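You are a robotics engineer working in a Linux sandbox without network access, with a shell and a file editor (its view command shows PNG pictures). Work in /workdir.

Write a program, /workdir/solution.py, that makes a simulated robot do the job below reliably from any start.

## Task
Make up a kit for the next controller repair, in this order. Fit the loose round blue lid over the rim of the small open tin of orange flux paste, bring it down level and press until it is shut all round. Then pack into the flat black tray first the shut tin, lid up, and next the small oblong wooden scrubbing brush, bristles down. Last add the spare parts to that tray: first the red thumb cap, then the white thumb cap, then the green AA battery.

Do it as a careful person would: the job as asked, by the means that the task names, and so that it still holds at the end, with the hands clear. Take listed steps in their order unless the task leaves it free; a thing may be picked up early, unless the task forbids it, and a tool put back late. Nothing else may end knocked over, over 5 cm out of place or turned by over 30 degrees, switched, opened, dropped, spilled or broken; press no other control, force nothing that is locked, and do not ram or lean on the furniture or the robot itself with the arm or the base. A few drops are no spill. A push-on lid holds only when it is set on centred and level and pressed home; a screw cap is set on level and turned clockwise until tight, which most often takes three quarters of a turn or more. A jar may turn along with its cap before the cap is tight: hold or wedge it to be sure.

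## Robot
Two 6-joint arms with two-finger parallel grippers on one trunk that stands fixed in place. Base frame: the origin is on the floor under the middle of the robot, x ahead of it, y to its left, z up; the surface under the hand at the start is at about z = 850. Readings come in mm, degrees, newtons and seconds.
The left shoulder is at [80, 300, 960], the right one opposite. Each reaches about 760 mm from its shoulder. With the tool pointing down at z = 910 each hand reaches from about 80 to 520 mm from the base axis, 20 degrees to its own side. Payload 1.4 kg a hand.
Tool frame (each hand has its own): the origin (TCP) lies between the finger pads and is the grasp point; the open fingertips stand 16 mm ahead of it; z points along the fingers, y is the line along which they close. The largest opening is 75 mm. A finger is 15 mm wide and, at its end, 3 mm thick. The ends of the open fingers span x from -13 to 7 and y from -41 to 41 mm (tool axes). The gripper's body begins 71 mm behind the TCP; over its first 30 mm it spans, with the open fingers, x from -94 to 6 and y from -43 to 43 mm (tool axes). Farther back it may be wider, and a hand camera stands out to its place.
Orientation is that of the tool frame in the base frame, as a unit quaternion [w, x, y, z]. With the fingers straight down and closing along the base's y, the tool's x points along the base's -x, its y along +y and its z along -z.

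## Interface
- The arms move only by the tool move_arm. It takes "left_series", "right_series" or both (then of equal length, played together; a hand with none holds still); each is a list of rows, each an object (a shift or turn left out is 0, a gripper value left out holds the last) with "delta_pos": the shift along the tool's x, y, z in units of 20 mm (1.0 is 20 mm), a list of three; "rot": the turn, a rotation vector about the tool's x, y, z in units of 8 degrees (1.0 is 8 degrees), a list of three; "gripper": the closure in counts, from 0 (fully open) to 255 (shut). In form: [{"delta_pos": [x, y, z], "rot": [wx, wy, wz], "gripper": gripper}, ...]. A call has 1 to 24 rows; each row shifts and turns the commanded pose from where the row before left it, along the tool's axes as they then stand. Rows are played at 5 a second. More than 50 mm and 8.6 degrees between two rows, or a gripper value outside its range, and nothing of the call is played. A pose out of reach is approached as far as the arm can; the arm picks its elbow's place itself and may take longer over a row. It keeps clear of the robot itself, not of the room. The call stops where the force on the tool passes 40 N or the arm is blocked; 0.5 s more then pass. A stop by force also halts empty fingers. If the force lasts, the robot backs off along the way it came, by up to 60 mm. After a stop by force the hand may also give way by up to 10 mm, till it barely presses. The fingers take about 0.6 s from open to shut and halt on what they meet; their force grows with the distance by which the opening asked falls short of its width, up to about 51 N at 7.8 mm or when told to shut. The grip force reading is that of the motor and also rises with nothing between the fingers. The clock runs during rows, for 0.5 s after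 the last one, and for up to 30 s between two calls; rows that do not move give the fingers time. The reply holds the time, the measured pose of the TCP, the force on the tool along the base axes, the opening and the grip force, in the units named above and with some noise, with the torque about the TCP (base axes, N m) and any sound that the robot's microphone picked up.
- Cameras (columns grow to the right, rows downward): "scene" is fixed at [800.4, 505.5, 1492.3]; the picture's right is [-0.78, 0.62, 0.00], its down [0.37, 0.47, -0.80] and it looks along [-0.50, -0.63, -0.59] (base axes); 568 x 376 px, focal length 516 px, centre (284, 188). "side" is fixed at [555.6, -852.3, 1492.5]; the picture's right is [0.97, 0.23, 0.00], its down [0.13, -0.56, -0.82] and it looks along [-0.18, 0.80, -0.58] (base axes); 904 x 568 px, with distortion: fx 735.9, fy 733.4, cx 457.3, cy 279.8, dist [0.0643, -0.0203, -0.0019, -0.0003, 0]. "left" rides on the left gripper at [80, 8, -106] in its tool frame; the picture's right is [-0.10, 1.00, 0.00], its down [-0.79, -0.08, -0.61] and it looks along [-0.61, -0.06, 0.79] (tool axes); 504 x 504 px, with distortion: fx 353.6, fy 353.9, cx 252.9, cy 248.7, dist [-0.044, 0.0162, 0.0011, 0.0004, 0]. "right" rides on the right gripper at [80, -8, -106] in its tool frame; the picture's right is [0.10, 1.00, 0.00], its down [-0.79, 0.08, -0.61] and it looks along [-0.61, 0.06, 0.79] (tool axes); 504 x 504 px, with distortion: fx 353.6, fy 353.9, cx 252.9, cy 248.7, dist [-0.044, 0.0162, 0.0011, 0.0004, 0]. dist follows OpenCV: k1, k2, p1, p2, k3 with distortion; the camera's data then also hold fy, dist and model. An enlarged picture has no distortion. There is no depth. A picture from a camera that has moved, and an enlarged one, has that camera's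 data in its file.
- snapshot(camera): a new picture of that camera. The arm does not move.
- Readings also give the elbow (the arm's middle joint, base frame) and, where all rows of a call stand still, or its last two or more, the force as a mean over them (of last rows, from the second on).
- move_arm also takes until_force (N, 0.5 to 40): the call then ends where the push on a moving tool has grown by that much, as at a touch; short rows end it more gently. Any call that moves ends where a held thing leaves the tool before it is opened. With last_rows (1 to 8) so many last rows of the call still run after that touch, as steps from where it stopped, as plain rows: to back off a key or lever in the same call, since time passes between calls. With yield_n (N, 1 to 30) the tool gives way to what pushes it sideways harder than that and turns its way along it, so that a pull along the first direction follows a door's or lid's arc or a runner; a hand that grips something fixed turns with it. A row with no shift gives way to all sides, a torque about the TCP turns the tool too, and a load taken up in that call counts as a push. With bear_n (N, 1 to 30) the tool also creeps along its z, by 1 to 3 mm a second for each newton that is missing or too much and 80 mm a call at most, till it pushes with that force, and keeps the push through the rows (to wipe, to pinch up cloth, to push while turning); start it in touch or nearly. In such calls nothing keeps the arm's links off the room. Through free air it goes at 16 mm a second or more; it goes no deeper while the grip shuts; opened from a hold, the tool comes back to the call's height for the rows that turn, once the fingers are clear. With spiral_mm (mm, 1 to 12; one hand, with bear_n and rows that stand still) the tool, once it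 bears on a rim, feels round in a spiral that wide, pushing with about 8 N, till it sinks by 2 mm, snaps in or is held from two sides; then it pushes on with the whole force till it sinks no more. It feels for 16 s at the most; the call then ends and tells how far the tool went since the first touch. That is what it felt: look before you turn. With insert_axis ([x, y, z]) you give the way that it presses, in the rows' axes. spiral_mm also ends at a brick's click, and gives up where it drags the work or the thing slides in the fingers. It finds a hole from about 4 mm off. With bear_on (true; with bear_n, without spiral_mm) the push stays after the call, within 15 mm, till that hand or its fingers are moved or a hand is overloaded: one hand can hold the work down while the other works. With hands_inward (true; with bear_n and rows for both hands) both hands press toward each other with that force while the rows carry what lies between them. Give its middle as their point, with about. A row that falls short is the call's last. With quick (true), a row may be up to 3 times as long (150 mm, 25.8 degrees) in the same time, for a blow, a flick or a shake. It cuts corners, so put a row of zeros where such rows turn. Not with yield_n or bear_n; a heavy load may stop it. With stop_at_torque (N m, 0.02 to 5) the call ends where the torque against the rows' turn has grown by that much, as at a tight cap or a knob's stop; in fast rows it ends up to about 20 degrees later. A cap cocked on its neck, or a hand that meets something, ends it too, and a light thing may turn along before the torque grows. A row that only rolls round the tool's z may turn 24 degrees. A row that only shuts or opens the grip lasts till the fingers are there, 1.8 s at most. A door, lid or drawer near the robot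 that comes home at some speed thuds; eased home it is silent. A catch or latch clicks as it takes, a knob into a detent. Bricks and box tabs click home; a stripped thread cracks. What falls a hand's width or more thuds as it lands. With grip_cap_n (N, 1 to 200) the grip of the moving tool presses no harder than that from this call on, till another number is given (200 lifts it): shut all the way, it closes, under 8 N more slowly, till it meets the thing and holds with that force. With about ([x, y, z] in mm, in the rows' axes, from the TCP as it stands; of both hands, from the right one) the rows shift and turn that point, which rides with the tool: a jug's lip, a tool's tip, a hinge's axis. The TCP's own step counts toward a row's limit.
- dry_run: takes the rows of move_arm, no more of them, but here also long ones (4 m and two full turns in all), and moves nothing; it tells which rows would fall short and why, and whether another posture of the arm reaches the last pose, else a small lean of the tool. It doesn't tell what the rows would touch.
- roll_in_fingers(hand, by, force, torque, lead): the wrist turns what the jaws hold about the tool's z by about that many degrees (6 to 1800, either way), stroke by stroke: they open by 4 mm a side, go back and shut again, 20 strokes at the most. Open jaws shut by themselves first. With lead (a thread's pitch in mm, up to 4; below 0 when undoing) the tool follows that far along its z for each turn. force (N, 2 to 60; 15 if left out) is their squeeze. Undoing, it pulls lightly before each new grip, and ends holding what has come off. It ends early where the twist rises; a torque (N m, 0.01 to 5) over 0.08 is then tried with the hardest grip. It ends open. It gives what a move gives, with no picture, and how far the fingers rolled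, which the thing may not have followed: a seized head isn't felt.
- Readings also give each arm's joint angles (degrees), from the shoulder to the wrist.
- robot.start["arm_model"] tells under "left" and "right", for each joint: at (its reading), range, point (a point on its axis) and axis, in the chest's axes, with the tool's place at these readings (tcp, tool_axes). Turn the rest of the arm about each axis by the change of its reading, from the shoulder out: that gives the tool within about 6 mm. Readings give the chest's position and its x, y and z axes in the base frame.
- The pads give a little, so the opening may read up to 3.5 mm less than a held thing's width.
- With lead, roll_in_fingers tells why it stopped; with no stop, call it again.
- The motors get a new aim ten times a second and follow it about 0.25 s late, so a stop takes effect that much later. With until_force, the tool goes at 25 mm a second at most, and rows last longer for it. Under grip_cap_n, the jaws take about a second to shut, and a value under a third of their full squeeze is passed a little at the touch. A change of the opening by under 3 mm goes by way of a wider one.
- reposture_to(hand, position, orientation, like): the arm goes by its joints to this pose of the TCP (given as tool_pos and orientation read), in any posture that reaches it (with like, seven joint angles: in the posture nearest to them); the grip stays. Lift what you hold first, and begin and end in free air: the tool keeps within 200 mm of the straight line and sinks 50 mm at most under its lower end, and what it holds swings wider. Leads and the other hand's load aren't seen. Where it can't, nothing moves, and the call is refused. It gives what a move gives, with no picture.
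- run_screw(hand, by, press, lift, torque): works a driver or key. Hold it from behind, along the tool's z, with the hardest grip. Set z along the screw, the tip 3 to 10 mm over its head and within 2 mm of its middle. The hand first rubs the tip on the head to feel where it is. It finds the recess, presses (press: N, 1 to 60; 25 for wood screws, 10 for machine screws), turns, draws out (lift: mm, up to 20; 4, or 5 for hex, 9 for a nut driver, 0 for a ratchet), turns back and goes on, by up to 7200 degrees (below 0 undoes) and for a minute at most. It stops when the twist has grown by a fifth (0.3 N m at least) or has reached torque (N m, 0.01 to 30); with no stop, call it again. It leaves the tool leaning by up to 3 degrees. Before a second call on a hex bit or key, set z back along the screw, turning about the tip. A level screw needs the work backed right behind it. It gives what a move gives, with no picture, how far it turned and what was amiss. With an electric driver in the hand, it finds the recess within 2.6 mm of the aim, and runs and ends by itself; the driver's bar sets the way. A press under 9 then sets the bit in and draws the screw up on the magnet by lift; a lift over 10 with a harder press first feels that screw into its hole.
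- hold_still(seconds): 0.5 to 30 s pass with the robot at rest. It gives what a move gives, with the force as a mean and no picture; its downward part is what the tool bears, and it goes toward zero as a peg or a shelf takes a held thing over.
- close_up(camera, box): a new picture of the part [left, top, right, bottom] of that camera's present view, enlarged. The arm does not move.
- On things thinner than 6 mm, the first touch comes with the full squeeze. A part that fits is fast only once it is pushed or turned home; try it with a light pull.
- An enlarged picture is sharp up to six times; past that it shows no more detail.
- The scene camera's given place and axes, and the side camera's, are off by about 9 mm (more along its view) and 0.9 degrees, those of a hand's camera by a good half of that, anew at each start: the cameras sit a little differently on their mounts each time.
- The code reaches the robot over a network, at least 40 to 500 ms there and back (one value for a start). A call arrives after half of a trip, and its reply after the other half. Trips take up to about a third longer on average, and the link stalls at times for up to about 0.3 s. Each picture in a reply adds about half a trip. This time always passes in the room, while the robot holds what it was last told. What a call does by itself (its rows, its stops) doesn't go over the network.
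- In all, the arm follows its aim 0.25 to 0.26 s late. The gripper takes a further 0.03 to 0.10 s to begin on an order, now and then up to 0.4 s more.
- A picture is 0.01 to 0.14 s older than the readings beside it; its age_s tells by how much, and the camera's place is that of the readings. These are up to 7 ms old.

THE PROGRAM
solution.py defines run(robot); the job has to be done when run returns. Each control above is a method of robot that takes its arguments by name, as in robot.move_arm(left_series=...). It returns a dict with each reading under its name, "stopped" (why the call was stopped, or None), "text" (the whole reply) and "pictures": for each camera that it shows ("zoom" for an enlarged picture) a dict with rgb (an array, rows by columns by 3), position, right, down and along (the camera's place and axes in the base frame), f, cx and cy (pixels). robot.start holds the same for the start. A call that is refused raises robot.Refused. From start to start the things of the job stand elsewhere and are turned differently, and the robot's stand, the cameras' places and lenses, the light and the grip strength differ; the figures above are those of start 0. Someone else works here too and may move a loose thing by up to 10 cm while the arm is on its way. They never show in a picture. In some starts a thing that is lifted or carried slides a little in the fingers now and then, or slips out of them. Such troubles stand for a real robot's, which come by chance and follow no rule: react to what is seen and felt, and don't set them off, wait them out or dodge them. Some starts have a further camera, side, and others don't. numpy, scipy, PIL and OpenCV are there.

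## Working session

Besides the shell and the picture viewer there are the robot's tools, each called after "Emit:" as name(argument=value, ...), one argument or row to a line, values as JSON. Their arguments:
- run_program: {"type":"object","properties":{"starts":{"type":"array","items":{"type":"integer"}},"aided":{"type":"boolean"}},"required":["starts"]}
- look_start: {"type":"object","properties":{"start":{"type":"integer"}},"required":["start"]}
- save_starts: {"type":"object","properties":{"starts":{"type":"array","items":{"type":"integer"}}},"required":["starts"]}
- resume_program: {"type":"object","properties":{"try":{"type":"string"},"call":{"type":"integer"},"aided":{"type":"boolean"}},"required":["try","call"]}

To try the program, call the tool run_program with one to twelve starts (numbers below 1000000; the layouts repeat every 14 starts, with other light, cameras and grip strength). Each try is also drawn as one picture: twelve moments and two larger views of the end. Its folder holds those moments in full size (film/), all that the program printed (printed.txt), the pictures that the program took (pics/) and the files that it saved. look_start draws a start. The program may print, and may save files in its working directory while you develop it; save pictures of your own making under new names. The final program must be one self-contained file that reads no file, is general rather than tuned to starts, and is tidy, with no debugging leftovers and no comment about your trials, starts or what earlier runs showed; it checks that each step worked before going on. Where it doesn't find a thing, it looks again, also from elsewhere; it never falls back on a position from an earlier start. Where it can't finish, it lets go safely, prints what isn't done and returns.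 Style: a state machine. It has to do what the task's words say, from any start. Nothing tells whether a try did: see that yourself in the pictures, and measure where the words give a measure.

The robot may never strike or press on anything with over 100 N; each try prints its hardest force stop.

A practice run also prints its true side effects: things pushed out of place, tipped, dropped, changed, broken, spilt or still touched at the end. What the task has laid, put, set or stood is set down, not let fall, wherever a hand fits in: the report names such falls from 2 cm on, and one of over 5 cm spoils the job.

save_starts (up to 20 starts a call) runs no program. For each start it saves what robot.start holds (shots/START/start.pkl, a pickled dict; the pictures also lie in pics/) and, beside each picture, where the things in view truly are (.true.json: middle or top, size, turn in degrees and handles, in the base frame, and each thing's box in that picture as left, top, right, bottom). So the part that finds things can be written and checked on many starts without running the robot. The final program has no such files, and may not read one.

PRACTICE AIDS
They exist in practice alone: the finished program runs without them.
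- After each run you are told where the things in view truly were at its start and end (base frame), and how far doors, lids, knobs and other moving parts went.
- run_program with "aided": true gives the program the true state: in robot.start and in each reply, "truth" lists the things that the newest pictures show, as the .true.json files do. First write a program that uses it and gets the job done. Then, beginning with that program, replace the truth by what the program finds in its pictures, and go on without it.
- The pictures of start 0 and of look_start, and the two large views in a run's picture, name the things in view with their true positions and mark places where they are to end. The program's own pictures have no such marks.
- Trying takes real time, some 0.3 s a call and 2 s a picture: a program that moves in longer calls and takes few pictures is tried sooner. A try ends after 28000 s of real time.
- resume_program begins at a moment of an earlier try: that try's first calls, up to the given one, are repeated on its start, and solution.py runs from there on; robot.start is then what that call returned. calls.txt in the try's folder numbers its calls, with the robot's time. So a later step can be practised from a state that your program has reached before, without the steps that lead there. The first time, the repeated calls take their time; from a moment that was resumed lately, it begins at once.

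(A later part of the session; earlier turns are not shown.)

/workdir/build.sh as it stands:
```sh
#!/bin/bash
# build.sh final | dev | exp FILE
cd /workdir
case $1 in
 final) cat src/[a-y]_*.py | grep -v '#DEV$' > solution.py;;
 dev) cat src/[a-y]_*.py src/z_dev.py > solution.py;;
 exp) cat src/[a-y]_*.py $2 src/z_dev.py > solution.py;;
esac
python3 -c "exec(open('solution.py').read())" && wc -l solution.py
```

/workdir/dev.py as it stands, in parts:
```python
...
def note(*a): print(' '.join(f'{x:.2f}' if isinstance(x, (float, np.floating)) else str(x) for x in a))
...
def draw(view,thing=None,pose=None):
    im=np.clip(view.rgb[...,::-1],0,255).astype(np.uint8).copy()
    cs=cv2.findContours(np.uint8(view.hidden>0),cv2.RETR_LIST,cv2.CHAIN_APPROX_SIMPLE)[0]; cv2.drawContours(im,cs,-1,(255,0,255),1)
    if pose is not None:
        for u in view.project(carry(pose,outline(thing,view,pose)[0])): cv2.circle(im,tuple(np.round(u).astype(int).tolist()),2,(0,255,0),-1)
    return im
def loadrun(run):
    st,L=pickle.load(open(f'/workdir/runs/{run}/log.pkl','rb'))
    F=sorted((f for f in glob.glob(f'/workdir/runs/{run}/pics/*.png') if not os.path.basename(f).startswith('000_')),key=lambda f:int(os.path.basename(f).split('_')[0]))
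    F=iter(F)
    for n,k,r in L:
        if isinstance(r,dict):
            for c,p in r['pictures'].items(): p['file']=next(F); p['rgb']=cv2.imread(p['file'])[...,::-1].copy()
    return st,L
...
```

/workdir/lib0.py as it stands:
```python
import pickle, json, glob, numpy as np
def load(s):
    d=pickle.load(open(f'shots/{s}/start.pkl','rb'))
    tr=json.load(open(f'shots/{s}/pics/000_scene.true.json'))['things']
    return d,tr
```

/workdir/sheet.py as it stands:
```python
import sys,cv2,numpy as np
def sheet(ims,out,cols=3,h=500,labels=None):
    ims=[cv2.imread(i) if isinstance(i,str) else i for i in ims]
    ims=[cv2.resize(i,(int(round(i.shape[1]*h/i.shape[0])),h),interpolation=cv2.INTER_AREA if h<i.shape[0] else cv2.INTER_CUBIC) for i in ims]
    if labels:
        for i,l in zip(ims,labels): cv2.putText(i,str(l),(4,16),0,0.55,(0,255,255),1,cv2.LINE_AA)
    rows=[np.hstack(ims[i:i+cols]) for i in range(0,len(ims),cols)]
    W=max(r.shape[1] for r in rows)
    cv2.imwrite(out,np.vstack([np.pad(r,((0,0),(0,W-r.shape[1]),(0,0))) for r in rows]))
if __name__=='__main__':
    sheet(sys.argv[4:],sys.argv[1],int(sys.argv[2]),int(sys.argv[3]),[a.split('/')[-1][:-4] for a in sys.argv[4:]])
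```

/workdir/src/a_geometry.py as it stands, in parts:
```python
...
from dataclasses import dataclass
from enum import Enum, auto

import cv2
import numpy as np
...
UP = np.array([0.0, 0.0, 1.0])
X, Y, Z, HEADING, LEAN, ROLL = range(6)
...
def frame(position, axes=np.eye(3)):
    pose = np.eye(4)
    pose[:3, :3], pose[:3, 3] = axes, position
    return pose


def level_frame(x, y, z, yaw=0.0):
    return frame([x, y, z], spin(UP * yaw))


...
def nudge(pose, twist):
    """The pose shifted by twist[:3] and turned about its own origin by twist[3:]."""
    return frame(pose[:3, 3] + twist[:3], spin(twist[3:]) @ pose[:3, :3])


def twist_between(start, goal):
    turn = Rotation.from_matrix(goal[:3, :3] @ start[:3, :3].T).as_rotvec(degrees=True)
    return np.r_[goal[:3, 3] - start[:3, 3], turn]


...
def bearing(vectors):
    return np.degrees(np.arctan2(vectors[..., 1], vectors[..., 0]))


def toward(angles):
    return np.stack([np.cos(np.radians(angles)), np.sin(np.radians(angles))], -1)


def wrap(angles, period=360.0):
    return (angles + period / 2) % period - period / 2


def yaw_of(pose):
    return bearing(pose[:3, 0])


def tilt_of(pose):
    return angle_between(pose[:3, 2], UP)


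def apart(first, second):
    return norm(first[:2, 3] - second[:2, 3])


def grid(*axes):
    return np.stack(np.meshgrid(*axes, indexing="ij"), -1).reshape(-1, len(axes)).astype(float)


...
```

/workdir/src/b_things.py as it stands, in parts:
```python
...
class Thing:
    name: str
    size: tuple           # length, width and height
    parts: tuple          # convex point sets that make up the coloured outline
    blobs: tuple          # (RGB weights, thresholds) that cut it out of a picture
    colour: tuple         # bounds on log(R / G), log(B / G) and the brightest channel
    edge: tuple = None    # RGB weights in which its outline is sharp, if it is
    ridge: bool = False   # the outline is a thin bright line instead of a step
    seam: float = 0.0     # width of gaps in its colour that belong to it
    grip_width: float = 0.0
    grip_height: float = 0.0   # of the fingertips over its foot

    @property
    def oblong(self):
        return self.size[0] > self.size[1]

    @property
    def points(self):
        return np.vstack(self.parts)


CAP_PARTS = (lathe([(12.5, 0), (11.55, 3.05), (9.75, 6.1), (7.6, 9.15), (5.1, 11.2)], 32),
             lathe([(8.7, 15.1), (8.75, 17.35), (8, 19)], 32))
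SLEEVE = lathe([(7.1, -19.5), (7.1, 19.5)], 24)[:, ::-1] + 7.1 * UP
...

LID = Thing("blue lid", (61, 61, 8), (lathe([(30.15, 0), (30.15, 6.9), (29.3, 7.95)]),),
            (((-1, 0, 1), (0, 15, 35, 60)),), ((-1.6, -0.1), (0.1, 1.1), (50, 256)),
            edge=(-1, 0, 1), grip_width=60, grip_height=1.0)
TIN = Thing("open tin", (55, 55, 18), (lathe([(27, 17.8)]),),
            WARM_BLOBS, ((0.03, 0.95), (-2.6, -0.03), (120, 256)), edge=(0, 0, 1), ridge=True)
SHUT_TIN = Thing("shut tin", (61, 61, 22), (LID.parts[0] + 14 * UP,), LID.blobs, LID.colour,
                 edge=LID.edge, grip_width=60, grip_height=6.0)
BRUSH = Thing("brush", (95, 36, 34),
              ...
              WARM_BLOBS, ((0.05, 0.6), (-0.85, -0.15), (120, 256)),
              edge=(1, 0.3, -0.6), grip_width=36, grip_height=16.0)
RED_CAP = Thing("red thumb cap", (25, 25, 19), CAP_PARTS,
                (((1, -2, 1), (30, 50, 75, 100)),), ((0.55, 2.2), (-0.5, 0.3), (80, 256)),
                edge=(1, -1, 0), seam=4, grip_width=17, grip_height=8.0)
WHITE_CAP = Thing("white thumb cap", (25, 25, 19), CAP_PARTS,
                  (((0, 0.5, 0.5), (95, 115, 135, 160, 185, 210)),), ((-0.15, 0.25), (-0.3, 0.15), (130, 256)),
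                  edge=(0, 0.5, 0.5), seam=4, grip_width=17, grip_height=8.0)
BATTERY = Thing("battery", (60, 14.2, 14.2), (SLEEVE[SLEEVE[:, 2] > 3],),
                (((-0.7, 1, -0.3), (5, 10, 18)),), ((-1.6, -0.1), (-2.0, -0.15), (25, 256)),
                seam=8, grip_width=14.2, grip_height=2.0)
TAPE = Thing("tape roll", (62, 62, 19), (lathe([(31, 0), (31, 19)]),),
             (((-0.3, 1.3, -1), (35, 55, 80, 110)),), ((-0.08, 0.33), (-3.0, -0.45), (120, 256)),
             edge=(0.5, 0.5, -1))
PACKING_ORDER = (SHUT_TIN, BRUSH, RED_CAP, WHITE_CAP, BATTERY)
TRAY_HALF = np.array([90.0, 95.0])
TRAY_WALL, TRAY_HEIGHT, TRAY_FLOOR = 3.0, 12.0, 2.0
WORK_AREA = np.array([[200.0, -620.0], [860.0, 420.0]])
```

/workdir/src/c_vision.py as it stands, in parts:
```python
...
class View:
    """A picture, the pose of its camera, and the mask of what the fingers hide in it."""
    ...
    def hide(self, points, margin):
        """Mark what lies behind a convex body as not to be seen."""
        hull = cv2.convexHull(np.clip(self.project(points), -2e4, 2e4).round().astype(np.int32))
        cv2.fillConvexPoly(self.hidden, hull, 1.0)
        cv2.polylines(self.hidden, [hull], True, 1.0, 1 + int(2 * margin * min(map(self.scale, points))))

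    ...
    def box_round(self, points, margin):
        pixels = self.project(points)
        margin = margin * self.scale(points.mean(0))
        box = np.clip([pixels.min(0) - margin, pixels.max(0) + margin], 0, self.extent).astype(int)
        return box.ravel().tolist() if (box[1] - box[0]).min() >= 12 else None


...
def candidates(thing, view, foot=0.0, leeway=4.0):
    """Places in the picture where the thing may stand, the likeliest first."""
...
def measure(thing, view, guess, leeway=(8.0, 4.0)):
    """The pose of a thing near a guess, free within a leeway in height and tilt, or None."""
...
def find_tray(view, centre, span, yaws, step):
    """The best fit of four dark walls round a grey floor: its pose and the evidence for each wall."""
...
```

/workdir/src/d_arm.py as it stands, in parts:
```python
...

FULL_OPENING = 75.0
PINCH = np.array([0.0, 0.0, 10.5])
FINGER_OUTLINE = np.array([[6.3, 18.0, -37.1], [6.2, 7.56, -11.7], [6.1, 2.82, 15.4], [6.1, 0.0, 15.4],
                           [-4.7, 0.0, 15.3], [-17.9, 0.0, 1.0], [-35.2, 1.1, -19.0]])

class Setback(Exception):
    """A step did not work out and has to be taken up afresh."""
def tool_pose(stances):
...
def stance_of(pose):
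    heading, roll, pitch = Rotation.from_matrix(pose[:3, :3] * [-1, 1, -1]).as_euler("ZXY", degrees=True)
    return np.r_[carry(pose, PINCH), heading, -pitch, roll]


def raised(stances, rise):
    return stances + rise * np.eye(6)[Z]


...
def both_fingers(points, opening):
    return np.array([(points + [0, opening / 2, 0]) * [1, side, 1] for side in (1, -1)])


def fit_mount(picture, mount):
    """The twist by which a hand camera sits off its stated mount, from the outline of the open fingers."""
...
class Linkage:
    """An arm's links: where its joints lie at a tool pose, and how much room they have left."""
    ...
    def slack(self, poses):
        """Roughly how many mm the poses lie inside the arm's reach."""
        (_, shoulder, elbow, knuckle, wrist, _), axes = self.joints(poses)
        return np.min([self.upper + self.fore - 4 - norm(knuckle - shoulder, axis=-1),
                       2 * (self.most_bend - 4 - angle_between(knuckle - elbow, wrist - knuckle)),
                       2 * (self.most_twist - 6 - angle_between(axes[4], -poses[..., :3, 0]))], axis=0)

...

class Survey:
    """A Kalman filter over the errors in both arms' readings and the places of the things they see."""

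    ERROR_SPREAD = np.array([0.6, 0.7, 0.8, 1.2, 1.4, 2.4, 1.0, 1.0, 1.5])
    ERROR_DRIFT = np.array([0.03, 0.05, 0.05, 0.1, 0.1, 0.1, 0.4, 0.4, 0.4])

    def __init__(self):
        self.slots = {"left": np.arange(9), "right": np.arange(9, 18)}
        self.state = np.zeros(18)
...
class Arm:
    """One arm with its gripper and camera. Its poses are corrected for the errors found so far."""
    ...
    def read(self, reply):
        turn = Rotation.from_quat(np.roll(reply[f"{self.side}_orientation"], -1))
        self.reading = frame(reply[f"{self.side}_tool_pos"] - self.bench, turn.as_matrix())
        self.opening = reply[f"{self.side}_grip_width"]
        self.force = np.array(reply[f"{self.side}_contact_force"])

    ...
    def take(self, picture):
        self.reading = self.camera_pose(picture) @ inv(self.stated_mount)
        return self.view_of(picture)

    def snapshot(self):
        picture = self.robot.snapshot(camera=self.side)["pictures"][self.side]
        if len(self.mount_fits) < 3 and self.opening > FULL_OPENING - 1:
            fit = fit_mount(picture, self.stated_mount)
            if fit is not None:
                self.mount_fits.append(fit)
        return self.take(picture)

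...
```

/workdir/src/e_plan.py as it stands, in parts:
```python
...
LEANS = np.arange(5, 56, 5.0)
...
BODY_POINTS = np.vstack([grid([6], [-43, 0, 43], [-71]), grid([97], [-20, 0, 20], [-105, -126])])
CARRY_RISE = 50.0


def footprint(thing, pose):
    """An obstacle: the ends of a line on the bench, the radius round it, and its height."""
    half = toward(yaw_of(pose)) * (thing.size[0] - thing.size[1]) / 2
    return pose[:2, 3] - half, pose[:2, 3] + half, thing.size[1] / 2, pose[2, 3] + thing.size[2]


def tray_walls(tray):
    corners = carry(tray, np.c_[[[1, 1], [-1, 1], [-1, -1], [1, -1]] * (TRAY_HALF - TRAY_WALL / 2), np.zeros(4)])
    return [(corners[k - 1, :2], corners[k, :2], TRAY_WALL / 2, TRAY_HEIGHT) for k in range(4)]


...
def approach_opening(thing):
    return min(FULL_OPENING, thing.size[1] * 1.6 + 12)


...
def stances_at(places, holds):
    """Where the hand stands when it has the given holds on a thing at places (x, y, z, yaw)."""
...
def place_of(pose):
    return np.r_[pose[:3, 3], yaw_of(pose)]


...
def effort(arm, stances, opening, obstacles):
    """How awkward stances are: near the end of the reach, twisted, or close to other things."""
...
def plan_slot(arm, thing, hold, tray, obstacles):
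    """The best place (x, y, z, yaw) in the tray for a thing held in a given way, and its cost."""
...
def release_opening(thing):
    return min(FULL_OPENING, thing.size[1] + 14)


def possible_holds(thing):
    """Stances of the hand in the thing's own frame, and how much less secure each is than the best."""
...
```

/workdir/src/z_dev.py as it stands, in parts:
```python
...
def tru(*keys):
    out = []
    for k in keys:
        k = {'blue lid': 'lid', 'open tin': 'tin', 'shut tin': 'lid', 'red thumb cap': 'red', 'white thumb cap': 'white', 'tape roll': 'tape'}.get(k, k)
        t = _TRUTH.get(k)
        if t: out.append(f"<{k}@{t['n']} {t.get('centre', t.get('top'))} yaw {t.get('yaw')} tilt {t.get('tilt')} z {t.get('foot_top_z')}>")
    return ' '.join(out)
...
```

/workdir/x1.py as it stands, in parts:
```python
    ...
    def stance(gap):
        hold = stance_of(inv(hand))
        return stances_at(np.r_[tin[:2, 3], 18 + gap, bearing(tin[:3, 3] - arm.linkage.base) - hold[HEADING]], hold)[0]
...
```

```bash
cd /workdir && sed -i 's/\[(30.15, 0), (30.15, 6.9), (29.3, 7.95)\]/[(30.15, 0), (30.15, 6.6), (28.8, 7.8)]/' src/b_things.py && cat > e5.py <<'EOF'
from dev import *
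import io,contextlib
st,L=loadrun('006_start0')
class R: start=st
sv=Survey(); a=Arm(R,'left',sv); ims=[]
for i,(n,k,r) in enumerate(L,1):
    if n=='move_arm': a.read(r)
    elif k['camera']=='left':
        if n=='snapshot': R.snapshot=lambda camera:r; wide=a.snapshot()
        elif i in (90,97,126,106,146,152):
            th=RED_CAP if i<110 else WHITE_CAP if i<140 else BATTERY
            v=a.take(r['pictures']['zoom']); g=candidates(th,wide)[0].pose if i!=106 else level_frame(*(a.stance[:3]-[0,0,14]))
            s=measure(th,v,g); ims.append(draw(v,th,s.pose)); print(s.misfit)
sheet(ims,'v/a.png',3,504)
EOF
python3 e5.py
```

```text
mount [ 4.5  1.2  2.3 -0.1  0.  -0.2] 0.86
0.22857142857142848
mount [ 4.7  0.8  2.3 -0.2 -0.1 -0.3] 0.84
mount [ 4.5  1.3  2.3 -0.1  0.  -0.1] 0.84
0.2801120448179271
0.48872180451127817
0.3265306122448981
0.268499715331752
0.3097230149411534
```

View /workdir/v/a.png

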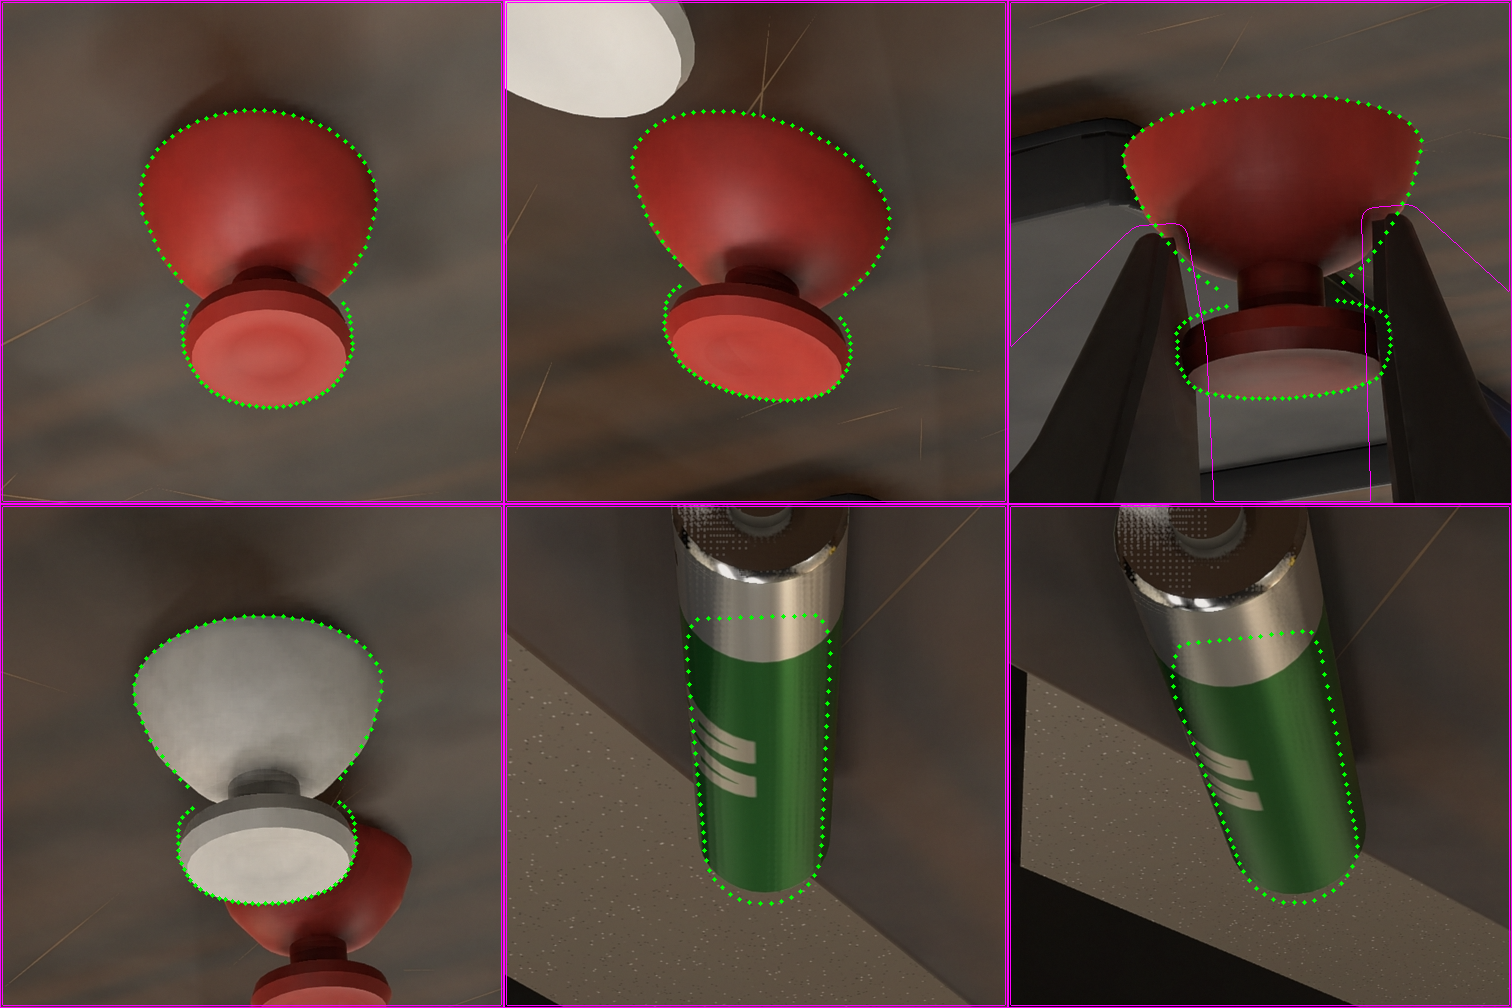

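```bash
cd /workdir && python3 - <<'EOF'
p='/workdir/src/b_things.py'; s=open(p).read()
s=s.replace("(7.6, 9.15), (5.1, 11.2)]","(7.4, 9.0), (4.5, 10.5)]").replace("(8.7, 15.1)","(7.7, 15.3)")
s=s.replace("""    grip_height: float = 0.0   # of the fingertips over its foot
""","""    grip_height: float = 0.0   # of the fingertips over its foot
    grip_force: float = 15.0
""")
s=s.replace("grip_height=8.0","grip_height=9.0").replace("grip_width=60, grip_height=1.0","grip_width=60, grip_height=1.5, grip_force=35").replace("grip_height=6.0","grip_height=6.0, grip_force=25").replace("grip_height=16.0","grip_height=15.0, grip_force=25")
open(p,'w').write(s)

p='/workdir/src/d_arm.py'; s=open(p).read()
a=s.index("class Survey:")
s=s[:a]+'''class Calibration:
    """A Kalman filter over the errors in an arm's readings and the places of the things it has seen."""

    SPREAD = np.array([0.6, 0.7, 0.8, 1.6, 1.6, 3.0, 1.0, 1.0, 2.0])
    DRIFT = np.array([0.03, 0.05, 0.05, 0.1, 0.1, 0.1, 0.4, 0.4, 0.4])

    def __init__(self):
        self.slots = {}
        self.state = np.zeros(9)
        self.spread = np.diag(self.SPREAD ** 2)

    @property
    def errors(self):
        return self.state[:9]

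    def forget(self, thing):
        self.slots.pop(thing, None)

    def update(self, thing, sighting, foot, slopes):
        """Take in a sighting of a thing that stands level at a height. Gives its pose, or None if it does not."""
        self.spread[:9, :9] += np.diag(self.DRIFT ** 2)
        is_new = thing not in self.slots
        if is_new:
            self.slots[thing] = len(self.state) + np.arange(2)
            self.state = np.r_[self.state, sighting.pose[:2, 3]]
            self.spread = block_diag(self.spread, 1e4 * np.eye(2))
        slot, yaw = self.slots[thing], yaw_of(sighting.pose)
        model = np.zeros((5, len(self.state)))
        model[:, :9], model[:2, slot] = slopes[:5], -np.eye(2)
        gap = twist_between(sighting.pose, level_frame(*self.state[slot], foot, yaw))[:5]
        weight = inv(model @ self.spread @ model.T + sighting.spread[:5, :5] + 0.3 * np.eye(5))
        note('  calib', thing.name, 'new' if is_new else '', gap, 'chi', gap @ weight @ gap, 'mis', sighting.misfit)  #DEV
        if gap @ weight @ gap > 30:
            self.forget(thing)
            return None if is_new else self.update(thing, sighting, foot, slopes)
        gain = self.spread @ model.T @ weight
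        self.state += gain @ gap
        self.spread -= gain @ model @ self.spread
        return level_frame(*self.state[slot], foot, yaw + slopes[5] @ gain[:9] @ gap)


class Arm:
    """One arm with its gripper and camera. Its poses are corrected for the errors found so far."""

    START_HEIGHT = 36.0
    FRICTION_LAG = np.array([0.12, 0.45, 0.4, 0.25, 0.2, 0.25])

    def __init__(self, robot, side):
        start = robot.start
        self.robot, self.side = robot, side
        self.bench = UP * ((start["left_tool_pos"][2] + start["right_tool_pos"][2]) / 2 - self.START_HEIGHT)
        chest = frame(start["chest position"] - self.bench, np.transpose(start["chest axes"]))
        self.linkage = Linkage(start["arm_model"][side], chest)
        self.calibration = Calibration()
        self.lag = np.zeros(6)
        self.sounds = []
        self.read(start)
        self.stated_mount = inv(self.reading) @ self.camera_pose(start["pictures"][side])
        self.mount_fits = []
        self.load = self.load_pose = None
        aside = 38 * np.sign(self.linkage.base[1])
        self.rest = np.r_[self.linkage.base[:2] + 300 * toward(aside), 100, aside, 10, 0]

    def read(self, reply):
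        turn = Rotation.from_quat(np.roll(reply[f"{self.side}_orientation"], -1))
        self.reading = frame(reply[f"{self.side}_tool_pos"] - self.bench, turn.as_matrix())
        self.opening = reply[f"{self.side}_grip_width"]
        self.force = np.array(reply[f"{self.side}_contact_force"])
        self.sounds += [line for line in reply["text"].splitlines() if line.startswith("heard")]

    def camera_pose(self, picture):
        axes = Rotation.from_matrix(np.transpose([picture["right"], picture["down"], picture["along"]]))
        return frame(picture["position"] - self.bench, axes.as_matrix())

    def error_at(self, pose):
        return self.linkage.slopes(pose, pose[:3, 3]) @ self.calibration.errors

    @property
    def pose(self):
        return nudge(self.reading, self.error_at(self.reading))

    @property
    def stance(self):
        return stance_of(self.pose)

    @property
    def hold(self):
        """The hand's stance in the frame of its load."""
        return stance_of(inv(self.load_pose))

    @property
    def mount(self):
        return self.stated_mount @ nudge(np.eye(4), np.median(self.mount_fits or [np.zeros(6)], axis=0))

    def play(self, rows, **options):
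        """Play rows, and tell why they were stopped, if they were."""
        for first in range(0, len(rows), 24):
            reply = self.robot.move_arm(**{f"{self.side}_series": rows[first:first + 24]}, **options)
            self.read(reply)
            if reply["stopped"]:
                return reply["stopped"]
        return None

    def take_up_lag(self, start, end, gain):
        """Update by how much each joint trails its command, and give the command that ends at a pose."""
        slopes = self.linkage.slopes(end, end[:3, 3])[:, :6]
        turns = np.linalg.lstsq(slopes, twist_between(start, end), rcond=1e-3)[0]
        self.lag = np.clip(self.lag + gain * turns, -self.FRICTION_LAG, self.FRICTION_LAG)
        return nudge(end, slopes @ self.lag)

    def move(self, *stances, pace=30.0, opening=None):
        path = [self.stance]
        for stance in stances:
            change = stance - path[-1]
            count = int(max(norm(change[:3]) / pace, norm(change[3:]) / 5.5)) + 1
            path.extend(np.linspace(path[-1], stance, count + 1)[1:])
        aims = [nudge(pose, -self.error_at(pose)) for pose in tool_pose(path)]
        commands = [self.take_up_lag(start, end, 5.0) for start, end in zip(aims[:1] + aims, aims)]
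        steps = (twist_between(np.eye(4), inv(start) @ end) for start, end in zip(commands, commands[1:]))
        rows = [{"delta_pos": (step[:3] / 20).tolist(), "rot": (step[3:] / 8).tolist()} for step in steps]
        if opening is not None:
            rows[0]["gripper"] = self.counts(opening)
        stopped = self.play(rows)
        self.take_up_lag(nudge(self.pose, -self.error_at(self.pose)), aims[-1], 1.0)
        note('  move', self.side, stances[-1], 'off', self.stance - stances[-1], 'F', self.force, 'w', self.opening)  #DEV
        if stopped:
            raise Setback(f"the {self.side} arm was stopped: {stopped}")

    def settle(self, stance, tolerance, tries=3, pace=10.0):
        """Go to a stance, and make up for what the soft joints fall short by."""
        for _ in range(tries):
            gap = stance - self.stance
            if max(norm(gap[:3]), norm(gap[3:]) / 1.5) < tolerance:
                break
            self.move(stance, pace=pace)

    def travel(self, stance):
        """Go to a stance by a way that leads over the things on the bench."""
        here = self.stance
        if norm((stance - here)[[X, Y, HEADING]]) < 15:
            return self.move(stance)
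        height = self.hold[Z] + CARRY_HEIGHT if self.load else TRAVEL_HEIGHT
        over = [raised(end, height - end[Z]) for end in (here, stance) if end[Z] < height - 2]
        self.move(*over, stance, pace=20.0 if self.load else 35.0)

    @staticmethod
    def counts(opening):
        return int(np.clip(round(255 * (1 - opening / FULL_OPENING)), 0, 255))

    def grip(self, opening, force=30):
        self.play([{"gripper": self.counts(opening)}, {}], grip_cap_n=force)
        note('  grip', opening, force, '->', self.opening, self.stance, 'F', self.force)  #DEV

    def press_down(self, force, rows, **options):
        self.play([{}] * rows, bear_n=force, insert_axis=(-self.pose[2, :3]).tolist(), **options)
        note('  press', force, options, self.stance, 'F', self.force, tru('lid', 'tin'))  #DEV

    def view_of(self, picture):
        pose = self.pose
        view = View(picture, pose @ self.mount)
        roots = [[6, 45, -72], [6, 0, -72], [-60, 0, -72]]
        for finger in both_fingers(np.vstack([FINGER_OUTLINE, roots]), self.opening):
            view.hide(carry(pose, finger), 0.5)
        return view

    def take(self, picture):
        self.reading = self.camera_pose(picture) @ inv(self.stated_mount)
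        return self.view_of(picture)

    def snapshot(self):
        picture = self.robot.snapshot(camera=self.side)["pictures"][self.side]
        if len(self.mount_fits) < 3 and self.opening > FULL_OPENING - 1:
            fit = fit_mount(picture, self.stated_mount)
            if fit is not None:
                self.mount_fits.append(fit)
        return self.take(picture)

    def close_up(self, points, margin):
        """An enlarged picture round some points, or None if the camera does not face them."""
        box = self.view_of(self.robot.start["pictures"][self.side]).box_round(points, margin)
        return box and self.take(self.robot.close_up(camera=self.side, box=box)["pictures"]["zoom"])

    def past_load(self, view):
        if view and self.load:
            view.hide(carry(self.pose @ self.load_pose, self.load.points), 1.0)
        return view

    def check_load(self):
        """Make sure that the load is still held, and see how it now lies in the fingers."""
        if self.opening < 0.5 * self.load.grip_width:
            raise Setback(f"the {self.load.name} is not in the fingers")
        view = self.load.edge and self.close_up(carry(self.pose @ self.load_pose, self.load.points), 10)
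        sighting = view and measure(self.load, view, self.pose @ self.load_pose, (8.0, 10.0))
        note('  load', sighting and (twist_between(self.load_pose, inv(self.pose) @ sighting.pose), sighting.misfit, twist_between(np.eye(4), sighting.pose)), tru(self.load.name))  #DEV
        if sighting:
            self.load_pose = inv(self.pose) @ sighting.pose


'''
s=s.replace("FULL_OPENING = 75.0\n","FULL_OPENING = 75.0\nTRAVEL_HEIGHT = 60.0   # of the empty hand\nCARRY_HEIGHT = 41.0    # of the foot of a load\n")
open(p,'w').write(s)

p='/workdir/src/e_plan.py'; s=open(p).read()
s=s.replace("CARRY_RISE = 50.0\n","").replace("CARRY_RISE","CARRY_HEIGHT")
s+='''def viewing_stance(arm, point):
    """A stance from which the hand camera sees a point on the bench clear of the fingers."""
    heading = bearing(point - arm.linkage.base[:2])
    leans = LEANS[2:-1]
    back = 85 * np.tan(np.radians(leans))
    stances = np.c_[point - back[:, None] * toward(heading), np.tile([85, heading], (len(leans), 1)), leans, 0 * leans]
    return stances[np.minimum(arm.linkage.slack(tool_pose(stances)), 15).argmax()]


'''
open(p,'w').write(s)
EOF
cat > src/f_bench.py <<'EOF'
# ---------------------------------------------------------------------------- keeping track of the bench


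class Bench:
    """Where the tray and the things were last seen, and the ways of looking for them."""

    def __init__(self, robot):
        self.robot = robot
        self.arms = [Arm(robot, side) for side in ("left", "right")]
        self.fixed_cameras = [name for name in ("side", "scene") if name in robot.start["pictures"]]
        self.poses = {}
        self.askew = set()
        self.tray = None

    def fixed_views(self):
        for name in self.fixed_cameras:
            picture = self.robot.snapshot(camera=name)["pictures"][name]
            yield View(picture, self.arms[0].camera_pose(picture))

    def park(self, but=None):
        for arm in self.arms:
            if arm is not but and not arm.load and norm((arm.stance - arm.rest)[:3]) > 30:
                arm.travel(arm.rest)

    def go_and_face(self, point):
        """Bring the nearer hand's camera to bear on a point."""
        arm = min(self.arms, key=lambda arm: norm(point - arm.linkage.base[:2]))
        self.park(but=arm)
        arm.travel(viewing_stance(arm, point))
        return arm

    def obstacles(self, *but):
        things = [footprint(thing, pose) for thing, pose in self.poses.items() if thing not in but]
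        return things + tray_walls(self.tray)

    def floor_under(self, pose):
        return TRAY_FLOOR * (abs((inv(self.tray) @ pose)[:2, 3]) < TRAY_HALF).all()

    def is_packed(self, thing):
        spread = abs(carry(inv(self.tray) @ self.poses[thing], thing.points)[:, :2])
        return thing not in self.askew and (spread < TRAY_HALF + 3).all()

    def put(self, thing, pose):
        """Note that a thing has been handled and should now be at a pose."""
        self.poses[thing] = pose
        for arm in self.arms:
            arm.calibration.forget(thing)

    def overview(self, things):
        """Rough places of the tray and the things, from the fixed cameras."""
        views = list(self.fixed_views())
        for thing in things:
            found = [match for view in views for match in candidates(thing, view)]
            if found:
                self.poses[thing] = on_floor(min(found, key=lambda match: match.misfit).pose)
        trays = [find_tray(view, WORK_AREA.mean(0), 280, range(0, 180, 3), 3.0) for view in views]
        self.tray = max(trays, key=lambda tray: tray[1].sum())[0]
        note('overview', {t.name: place_of(p) for t, p in self.poses.items()}, place_of(self.tray), [t[1] for t in trays])  #DEV

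    def see_tray(self, arm):
        """Refresh the tray's pose from a hand picture. What lies in it moves along."""
        view = arm.past_load(arm.snapshot())
        pose, walls = find_tray(view, self.tray[:2, 3], 18, yaw_of(self.tray) + np.arange(-4, 5), 1.5)
        note('  tray', place_of(pose), walls, tru('tray'))  #DEV
        if walls.sum() < 2:
            rough, _ = find_tray(view, self.tray[:2, 3], 130, range(0, 180, 3), 2.5)
            other, other_walls = find_tray(view, rough[:2, 3], 6, yaw_of(rough) + np.arange(-3, 4), 1.5)
            note('  tray wide', place_of(other), other_walls)  #DEV
            if other_walls.sum() > walls.sum() + 0.3:
                pose, walls = other, other_walls
        if min(walls[:2].max(), walls[2:].max()) < 0.25 or walls.sum() < 1:
            return False
        for thing, old in self.poses.items():
            if self.floor_under(old):
                self.poses[thing] = pose @ inv(self.tray) @ old
        self.tray = pose
        return True

    def see_neighbours(self, view, *but):
        for thing, old in self.poses.items():
            if thing not in but:
                near = [match.pose for match in candidates(thing, view, self.floor_under(old))
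                        if match.misfit < 0.4 and apart(match.pose, old) < 130 and apart(match.pose, view.pose) < 280]
                if near:
                    self.poses[thing] = on_floor(near[0], self.floor_under(near[0]))

    def examine(self, arm, thing, guess):
        """Measure a thing in a close-up round a guess at its pose; tell whether it is there."""
        view = arm.past_load(arm.close_up(carry(guess, thing.points), 10))
        sighting = view and measure(thing, view, guess)
        if not sighting:
            note('  examine failed', thing.name, place_of(guess), tru(thing.name))  #DEV
            return False
        slopes = arm.linkage.slopes(arm.pose, sighting.pose[:3, 3])
        pose = arm.calibration.update(thing, sighting, self.floor_under(sighting.pose), slopes)
        self.askew = self.askew | {thing} if pose is None else self.askew - {thing}
        self.poses[thing] = sighting.pose if pose is None else pose
        note('seen', thing.name, place_of(self.poses[thing]), 'ASKEW' * (pose is None), tru(thing.name))  #DEV
        return True

    def see(self, arm, thing):
        """Look for a thing with a hand camera from where it is."""
        view = arm.past_load(arm.snapshot())
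        guesses = [match.pose for match in candidates(thing, view) if apart(match.pose, view.pose) < 330]
        if not any(self.examine(arm, thing, guess) for guess in guesses[:2]):
            note('not seen', thing.name, tru(thing.name))  #DEV
            return False
        view.pose = arm.pose @ arm.mount
        self.see_neighbours(view, thing, arm.load)
        return True

    def places_to_search(self, thing):
        if thing in self.poses:
            yield self.poses[thing][:2, 3]
        self.park()
        found = [match for view in self.fixed_views() for match in candidates(thing, view)[:2]]
        for match in sorted(found, key=lambda match: match.misfit):
            yield match.pose[:2, 3]

    def find(self, thing):
        """Look for a thing where it was, then where the fixed cameras suggest, then all over the bench."""
        sweep = grid([400, 620], np.arange(-420, 300, 140))
        return any(self.see(self.go_and_face(point), thing) for point in chain(self.places_to_search(thing), sweep))


EOF
cat > src/g_job.py <<'EOF'
# ---------------------------------------------------------------------------- the job


class State(Enum):
    SURVEY = auto()
    FIND_LID = auto()
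    ALIGN_LID = auto()
    SEAT_LID = auto()
    CHECK_LID = auto()
    PRESS_LID = auto()
    FIND_NEXT = auto()
    APPROACH = auto()
    GRASP = auto()
    CARRY = auto()
    SET_DOWN = auto()
    INSPECT = auto()
    RECOVER = auto()
    GIVE_UP = auto()
    DONE = auto()


class Job:
    """The state machine. Each state has a method of its name that acts, checks and gives the next state."""

    MOST_VISITS = 10

    def __init__(self, robot):
        self.robot = robot
        self.bench = Bench(robot)
        self.arm = self.bench.arms[0]
        self.thing = LID
        self.hold = self.slot = None
        self.surveyed = self.tin_shut = False
        self.packed = []
        self.visits = Counter()

    def run(self):
        state = State.SURVEY
        while state is not State.DONE:
            self.visits[state, self.thing] += 1
            if self.visits[state, self.thing] > self.MOST_VISITS:
                state = State.GIVE_UP
            note('==', state.name, self.thing.name)  #DEV
            try:
                state = getattr(self, state.name.lower())()
            except (Setback, self.robot.Refused) as trouble:
                note('SETBACK', trouble, tru(self.thing.name))  #DEV
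                print(f"{state.name}: {trouble}")
                state = State.DONE if state is State.GIVE_UP else State.RECOVER

    def find(self, thing):
        if not self.bench.find(thing):
            raise Setback(f"the {thing.name} was not found")

    def survey(self):
        bench = self.bench
        bench.park()
        bench.overview((LID, TIN, TAPE, *PACKING_ORDER[1:]))
        self.find(TIN)
        self.surveyed = True
        return State.FIND_LID

    def find_lid(self):
        self.thing = LID
        self.find(LID)
        return State.APPROACH

    def find_next(self):
        """Find the first thing that is not known to be packed. This also checks each set-down."""
        waiting = [thing for thing in PACKING_ORDER if thing not in self.packed]
        if not waiting:
            return State.INSPECT
        self.thing = waiting[0]
        self.find(self.thing)
        if not self.bench.is_packed(self.thing):
            return State.APPROACH
        self.packed.append(self.thing)
        return State.FIND_NEXT

    def plan_delivery(self, arm, hold):
        """Where the thing is to go when an arm has this hold on it, and at what cost."""
        bench = self.bench
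        if self.thing is not LID:
            return plan_slot(arm, self.thing, hold, bench.tray, bench.obstacles(self.thing))
        places = grid(*bench.poses[TIN][:2, 3:], [LID_SEAT], np.arange(0, 360, 5))
        costs = effort(arm, stances_at(places, hold), FULL_OPENING, bench.obstacles(LID, TIN))
        return places[costs.argmin()], costs.min()

    def plan_grasp(self):
        """The arm and the hold that suit both the taking and the putting down."""
        thing, bench = self.thing, self.bench
        holds, risks = possible_holds(thing)
        stances = stances_at(place_of(bench.poses[thing]), holds)
        best = (np.inf, None, None)
        for arm in sorted(bench.arms, key=lambda arm: norm(arm.linkage.base - stances[0, :3])):
            costs = risks + effort(arm, stances, approach_opening(thing), bench.obstacles(thing))
            costs -= 1.5 * (norm((stances - arm.stance)[:, [HEADING, LEAN]], axis=1) < 4)
            choices = [np.where(holds[:, LEAN] == lean, costs, np.inf).argmin() for lean in LEANS]
            for choice in sorted(choices, key=costs.item):
                if costs[choice] < best[0] + 8:
                    total = costs[choice] + self.plan_delivery(arm, holds[choice])[1]
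                    best = min(best, (total, arm, holds[choice]), key=lambda option: option[0])
        note('plan', best[0], best[1].side, best[2])  #DEV
        return best[1:]

    def grasp_stance(self):
        return stances_at(place_of(self.bench.poses[self.thing]), self.hold)[0]

    def approach(self):
        """Hover just over the thing and look again, as it may have been moved meanwhile."""
        thing, bench = self.thing, self.bench
        self.arm, self.hold = self.plan_grasp()
        planned = self.grasp_stance()
        bench.park(but=self.arm)
        self.arm.travel(raised(planned, thing.size[2] - thing.grip_height + 18))
        if not bench.see(self.arm, thing):
            return State.RECOVER
        turned = self.grasp_stance()[HEADING] - planned[HEADING]
        self.hold = stances_at([0, 0, 0, wrap(turned, 180) * thing.oblong - turned], self.hold)[0]
        return State.GRASP if norm(self.grasp_stance() - planned) < 8 else State.APPROACH

    def grasp(self):
        thing, arm, stance = self.thing, self.arm, self.grasp_stance()
        above = raised(stance, thing.size[2] - thing.grip_height + 5)
        arm.move(above, pace=6.0, opening=approach_opening(thing))
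        arm.settle(above, 2.5, 2)
        arm.move(raised(stance, 3), pace=8.0)
        arm.settle(stance, 1.2, 3)
        arm.grip(0, thing.grip_force)
        arm.load, arm.load_pose = thing, inv(arm.pose) @ self.bench.poses[thing]
        arm.check_load()
        arm.move(raised(stance, CARRY_HEIGHT - self.bench.poses[thing][2, 3]), pace=12.0)
        arm.check_load()
        return State.ALIGN_LID if thing is LID else State.CARRY

    def over_slot(self, height):
        """The stance that holds the load level with its foot at a height over the place it is to go."""
        return stances_at(np.r_[self.slot[:2], height, self.slot[3]], self.arm.hold)[0]

    def let_go(self):
        arm, thing = self.arm, self.arm.load
        self.bench.put(thing, arm.pose @ arm.load_pose)
        arm.grip(max(release_opening(thing), arm.opening + 10))
        arm.load = None
        above = raised(arm.stance, 45)
        arm.move(above, pace=12.0)
        arm.move(above, opening=FULL_OPENING)

    def align_lid(self):
        """Bring the lid over the tin, and see both in the hand camera."""
        arm, bench = self.arm, self.bench
        for point in bench.places_to_search(TIN):
            bench.poses[TIN] = level_frame(*point, 0)
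            self.slot, _ = self.plan_delivery(arm, arm.hold)
            stance = self.over_slot(CARRY_HEIGHT + 4)
            stance[:2] += 12 * toward(stance[HEADING])
            arm.travel(stance)
            arm.check_load()
            if bench.see(arm, TIN):
                self.slot[:2] = bench.poses[TIN][:2, 3]
                return State.SEAT_LID if norm(self.slot[:2] - point) < 10 else State.ALIGN_LID
        raise Setback("the tin is not to be seen from the hand that holds the lid")

    def seat_lid(self):
        """Lower the lid level over the rim and press it down."""
        arm, rim = self.arm, TIN.size[2]
        arm.settle(self.over_slot(rim + 15), 1.0)
        arm.check_load()
        if not self.bench.examine(arm, TIN, self.bench.poses[TIN]):
            return State.ALIGN_LID
        self.slot[:2] = self.bench.poses[TIN][:2, 3]
        self.slot[:2] += globals().get('OFFSET', 0)  #DEV
        for gap, tries in ((6, 2), (3, 3), (1.2, 2), (-0.7, 1), (-2.5, 1)):
            arm.settle(self.over_slot(rim + gap), 0.5, tries, pace=3.0)
            note('   gap', gap, tru('lid', 'tin'))  #DEV
        arm.check_load()
        arm.press_down(22, 6, spiral_mm=4)
        arm.check_load()
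        self.let_go()
        return State.CHECK_LID

    def check_lid(self):
        bench = self.bench
        bench.poses[SHUT_TIN] = on_floor(bench.poses.pop(LID))
        self.find(SHUT_TIN)
        note('sounds', self.arm.sounds, tru('lid', 'tin'))  #DEV
        if SHUT_TIN in bench.askew:
            bench.poses[LID] = bench.poses.pop(SHUT_TIN)
            return State.FIND_LID
        del bench.poses[TIN]
        self.tin_shut = True
        if not bench.see_tray(bench.go_and_face(bench.tray[:2, 3])):
            raise Setback("the tray was not found")
        return State.FIND_NEXT

    def carry(self):
        """Take the load over a free place in the tray, and make sure that the tray is there."""
        arm, bench = self.arm, self.bench
        self.slot, _ = self.plan_delivery(arm, arm.hold)
        note('slot', self.slot, _)  #DEV
        arm.travel(self.over_slot(CARRY_HEIGHT))
        arm.check_load()
        planned, tray = level_frame(*self.slot), bench.tray
        if not bench.see_tray(arm):
            raise Setback("the tray is not to be seen")
        actual = bench.tray @ inv(tray) @ planned
        self.slot = place_of(actual)
        return State.SET_DOWN if apart(planned, actual) < 12 else State.CARRY

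    def set_down(self):
        arm = self.arm
        arm.settle(self.over_slot(TRAY_HEIGHT + 8), 2.5)
        arm.check_load()
        arm.move(self.over_slot(TRAY_FLOOR + 3), pace=8.0)
        arm.settle(self.over_slot(TRAY_FLOOR - 0.5), 1.2, 2)
        self.let_go()
        return State.FIND_NEXT

    def inspect(self):
        self.bench.park()
        print("The kit is made up.")
        return State.DONE

    def recover(self):
        arm = self.arm
        arm.load = None
        arm.move(raised(arm.stance, max(0, TRAVEL_HEIGHT - arm.stance[Z])))
        arm.grip(FULL_OPENING)
        return State.SURVEY if not self.surveyed else State.FIND_NEXT if self.tin_shut else State.FIND_LID

    def give_up(self):
        print("Not done:", [thing.name for thing in PACKING_ORDER if thing not in self.packed])
        self.recover()
        self.bench.park()
        return State.DONE


def run(robot):
    Job(robot).run()
EOF
python3 - <<'EOF'
p='/workdir/src/a_geometry.py'; s=open(p).read()
s=s.replace("from enum import Enum, auto\n","from enum import Enum, auto\nfrom itertools import chain\n")
s=s.replace('''def tilt_of''','''def on_floor(pose, height=0.0):
    return level_frame(*pose[:2, 3], height, yaw_of(pose))


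def tilt_of''')
open(p,'w').write(s)
p='/workdir/src/b_things.py'; s=open(p).read()
s=s.replace("+ 14 * UP","+ LID_SEAT * UP").replace("\nLID = Thing","LID_SEAT = 14.0   # height of the lid's lower edge on the shut tin\n\nLID = Thing")
open(p,'w').write(s)
EOF
sed -i 's/MOST_VISITS = 10/MOST_VISITS = 4/' src/g_job.py; ./build.sh dev
```

```text
1243 solution.py
```

Emit:
run_program(
  starts=[0,3,8],
  aided=true,
)

```text
start 0: the program ran to its end; ended at 384 s after 316 calls; force stops 1, the hardest at 40 N; side effects: none; picture: runs/007_start0/film.png
truly, at the start (base frame, mm): flux tin middle [450.0, -295.0, 859.0], turned -56.0 degrees; board tray top [570.0, -20.0, 852.0], turned -90.0 degrees; board brush middle [559.0, -334.0, 867.0], turned 6.0 degrees; spare thumb cap middle [464.0, 147.0, 859.0], turned -167.0 degrees; spare thumb cap middle [382.0, 129.0, 859.0], turned -121.0 degrees; aa battery middle [308.0, 100.0, 857.0], turned -125.0 degrees; rubber stamp middle [615.0, 335.0, 889.0], turned -90.0 degrees; repair ticket middle [587.0, 450.0, 850.0], turned -90.0 degrees; sponge middle [600.0, 170.0, 866.0]; ink pad middle [700.0, 445.0, 858.0], turned -90.0 degrees; scrap tray middle [720.0, 250.0, 867.0], turned -90.0 degrees; worn joystick module middle [723.0, 272.0, 863.0], turned -90.0 degrees; new joystick module middle [696.0, 160.0, 863.0], turned -90.0 degrees; worn joystick module middle [723.0, 233.0, 863.0], turned -50.0 degrees; new joystick module middle [696.0, 122.0, 863.0], turned -90.0 degrees; tweezers leg middle [646.0, -670.0, 853.0], turned to -0.0 degrees (shut 0.0, open 4.0)
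truly, at the end (base frame, mm): flux tin middle [593.0, -52.0, 861.0], turned -30.0 degrees; board tray top [570.0, -20.0, 852.0], turned -90.0 degrees; board brush middle [535.0, -9.0, 869.0], turned 35.0 degrees; spare thumb cap middle [503.0, 29.0, 861.0], turned -176.0 degrees; spare thumb cap middle [543.0, -73.0, 861.0], turned -154.0 degrees; aa battery middle [617.0, 13.0, 859.0], turned -150.0 degrees; repair ticket middle [587.0, 450.0, 850.0], turned -90.0 degrees; rubber stamp middle [615.0, 335.0, 889.0], turned -90.0 degrees; ink pad middle [700.0, 445.0, 858.0], turned -90.0 degrees; tweezers middle [641.0, -668.0, 853.0], turned -90.0 degrees; tweezers leg middle [646.0, -670.0, 853.0], turned to -0.0 degrees (shut 0.0, open 4.0); pry tool middle [666.0, -655.0, 852.0], turned -94.0 degrees; insulating tape middle [420.0, -90.0, 859.0], turned -90.0 degrees; sponge middle [600.0, 170.0, 866.0]
truly, parts that move: tweezers leg turns from 0 (shut) to 4 (open) degrees: -0 at the start, -0 to -0 on the way, -0 at the end; flux remover spray trigger turns from 0 (shut) to 20 (open) degrees: -0 at the start, -0 to -0 on the way, -0 at the end
CARRY: the tray is not to be seen
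CARRY: the tray is not to be seen
The kit is made up.
calls 316 pics 123 cpu 18

start 3: the program ran to its end; ended at 285 s after 248 calls; force stops 0; side effects: board brush was let fall 4 cm into its place; picture: runs/007_start3/film.png
truly, at the start (base frame, mm): flux tin middle [512.0, -178.0, 859.0], turned 131.0 degrees; board tray top [570.0, -20.0, 852.0], turned -90.0 degrees; board brush middle [510.0, -286.0, 867.0], turned 7.0 degrees; spare thumb cap middle [458.0, 118.0, 859.0], turned -40.0 degrees; spare thumb cap middle [368.0, 77.0, 859.0], turned 70.0 degrees; aa battery middle [371.0, 19.0, 857.0], turned -139.0 degrees; flux tin lid middle [420.0, -160.0, 854.0], turned -90.0 degrees; insulating tape middle [420.0, -90.0, 859.0], turned -90.0 degrees; rubber stamp middle [615.0, 335.0, 889.0], turned -90.0 degrees; sponge middle [600.0, 170.0, 866.0]; repair ticket middle [587.0, 450.0, 850.0], turned -90.0 degrees; ink pad middle [700.0, 445.0, 858.0], turned -90.0 degrees; scrap tray middle [720.0, 250.0, 867.0], turned -90.0 degrees; worn joystick module middle [723.0, 272.0, 863.0], turned -90.0 degrees; new joystick module middle [696.0, 160.0, 863.0], turned -90.0 degrees; worn joystick module middle [723.0, 233.0, 863.0], turned -50.0 degrees
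truly, at the end (base frame, mm): flux tin middle [593.0, -50.0, 861.0], turned 145.0 degrees; board tray top [570.0, -20.0, 852.0], turned -90.0 degrees; board brush middle [522.0, -40.0, 869.0], turned 59.0 degrees; spare thumb cap middle [516.0, 21.0, 861.0], turned -42.0 degrees; spare thumb cap middle [577.0, 32.0, 861.0], turned 80.0 degrees; aa battery middle [624.0, 13.0, 859.0], turned 139.0 degrees; repair ticket middle [587.0, 450.0, 850.0], turned -90.0 degrees; rubber stamp middle [615.0, 335.0, 889.0], turned -90.0 degrees; ink pad middle [700.0, 445.0, 858.0], turned -90.0 degrees; tweezers middle [641.0, -668.0, 853.0], turned -90.0 degrees; tweezers leg middle [646.0, -670.0, 853.0], turned to -0.0 degrees (shut 0.0, open 4.0); insulating tape middle [421.0, -88.0, 859.0], turned -90.0 degrees; pry tool middle [666.0, -655.0, 852.0], turned -94.0 degrees; sponge middle [600.0, 170.0, 866.0]
truly, parts that move: flux remover spray trigger turns from 0 (shut) to 20 (open) degrees: -0 at the start, -0 to -0 on the way, -0 at the end; tweezers leg turns from 0 (shut) to 4 (open) degrees: -0 at the start, -0 to -0 on the way, -0 at the end
CARRY: the tray is not to be seen
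The kit is made up.
calls 248 pics 90 cpu 17

start 8: the program ran to its end; ended at 102 s after 74 calls; force stops 0; side effects: none; picture: runs/007_start8/film.png
truly, at the start (base frame, mm): flux tin middle [514.0, -327.0, 859.0], turned 174.0 degrees; board tray top [620.0, -70.0, 852.0], turned -90.0 degrees; board brush middle [723.0, -351.0, 867.0], turned -129.0 degrees; spare thumb cap middle [576.0, 135.0, 859.0], turned 137.0 degrees; spare thumb cap middle [350.0, 24.0, 859.0], turned 150.0 degrees; aa battery middle [474.0, -70.0, 857.0], turned 31.0 degrees; repair ticket middle [637.0, 400.0, 850.0], turned -90.0 degrees; rubber stamp middle [665.0, 285.0, 889.0], turned -90.0 degrees; sponge middle [650.0, 120.0, 866.0]; ink pad middle [750.0, 395.0, 858.0], turned -90.0 degrees; worn joystick module middle [773.0, 222.0, 863.0], turned -90.0 degrees; scrap tray middle [770.0, 200.0, 867.0], turned -90.0 degrees; worn joystick module middle [773.0, 183.0, 863.0], turned -50.0 degrees; new joystick module middle [746.0, 110.0, 863.0], turned -90.0 degrees; flux tin lid middle [470.0, -210.0, 854.0], turned -90.0 degrees; new joystick module middle [746.0, 72.0, 863.0], turned -90.0 degrees
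truly, at the end (base frame, mm): flux tin middle [516.0, -327.0, 859.0], turned 174.0 degrees; board tray top [620.0, -70.0, 852.0], turned -90.0 degrees; board brush middle [723.0, -351.0, 867.0], turned -129.0 degrees; spare thumb cap middle [576.0, 135.0, 859.0], turned 137.0 degrees; spare thumb cap middle [350.0, 24.0, 859.0], turned 150.0 degrees; aa battery middle [474.0, -70.0, 857.0], turned 31.0 degrees; flux tin lid middle [521.0, -330.0, 870.0], turned -133.0 degrees; repair ticket middle [637.0, 400.0, 850.0], turned -90.0 degrees; insulating tape middle [470.0, -140.0, 859.0], turned -90.0 degrees; rubber stamp middle [665.0, 285.0, 889.0], turned -90.0 degrees
truly, parts that move: tweezers leg turns from 0 (shut) to 4 (open) degrees: -0 at the start, -0 to -0 on the way, -0 at the end; flux remover spray trigger turns from 0 (shut) to 20 (open) degrees: -0 at the start, -0 to -0 on the way, -0 at the end
Not done: ['shut tin', 'brush', 'red thumb cap', 'white thumb cap', 'battery']
calls 74 pics 31 cpu 7
```

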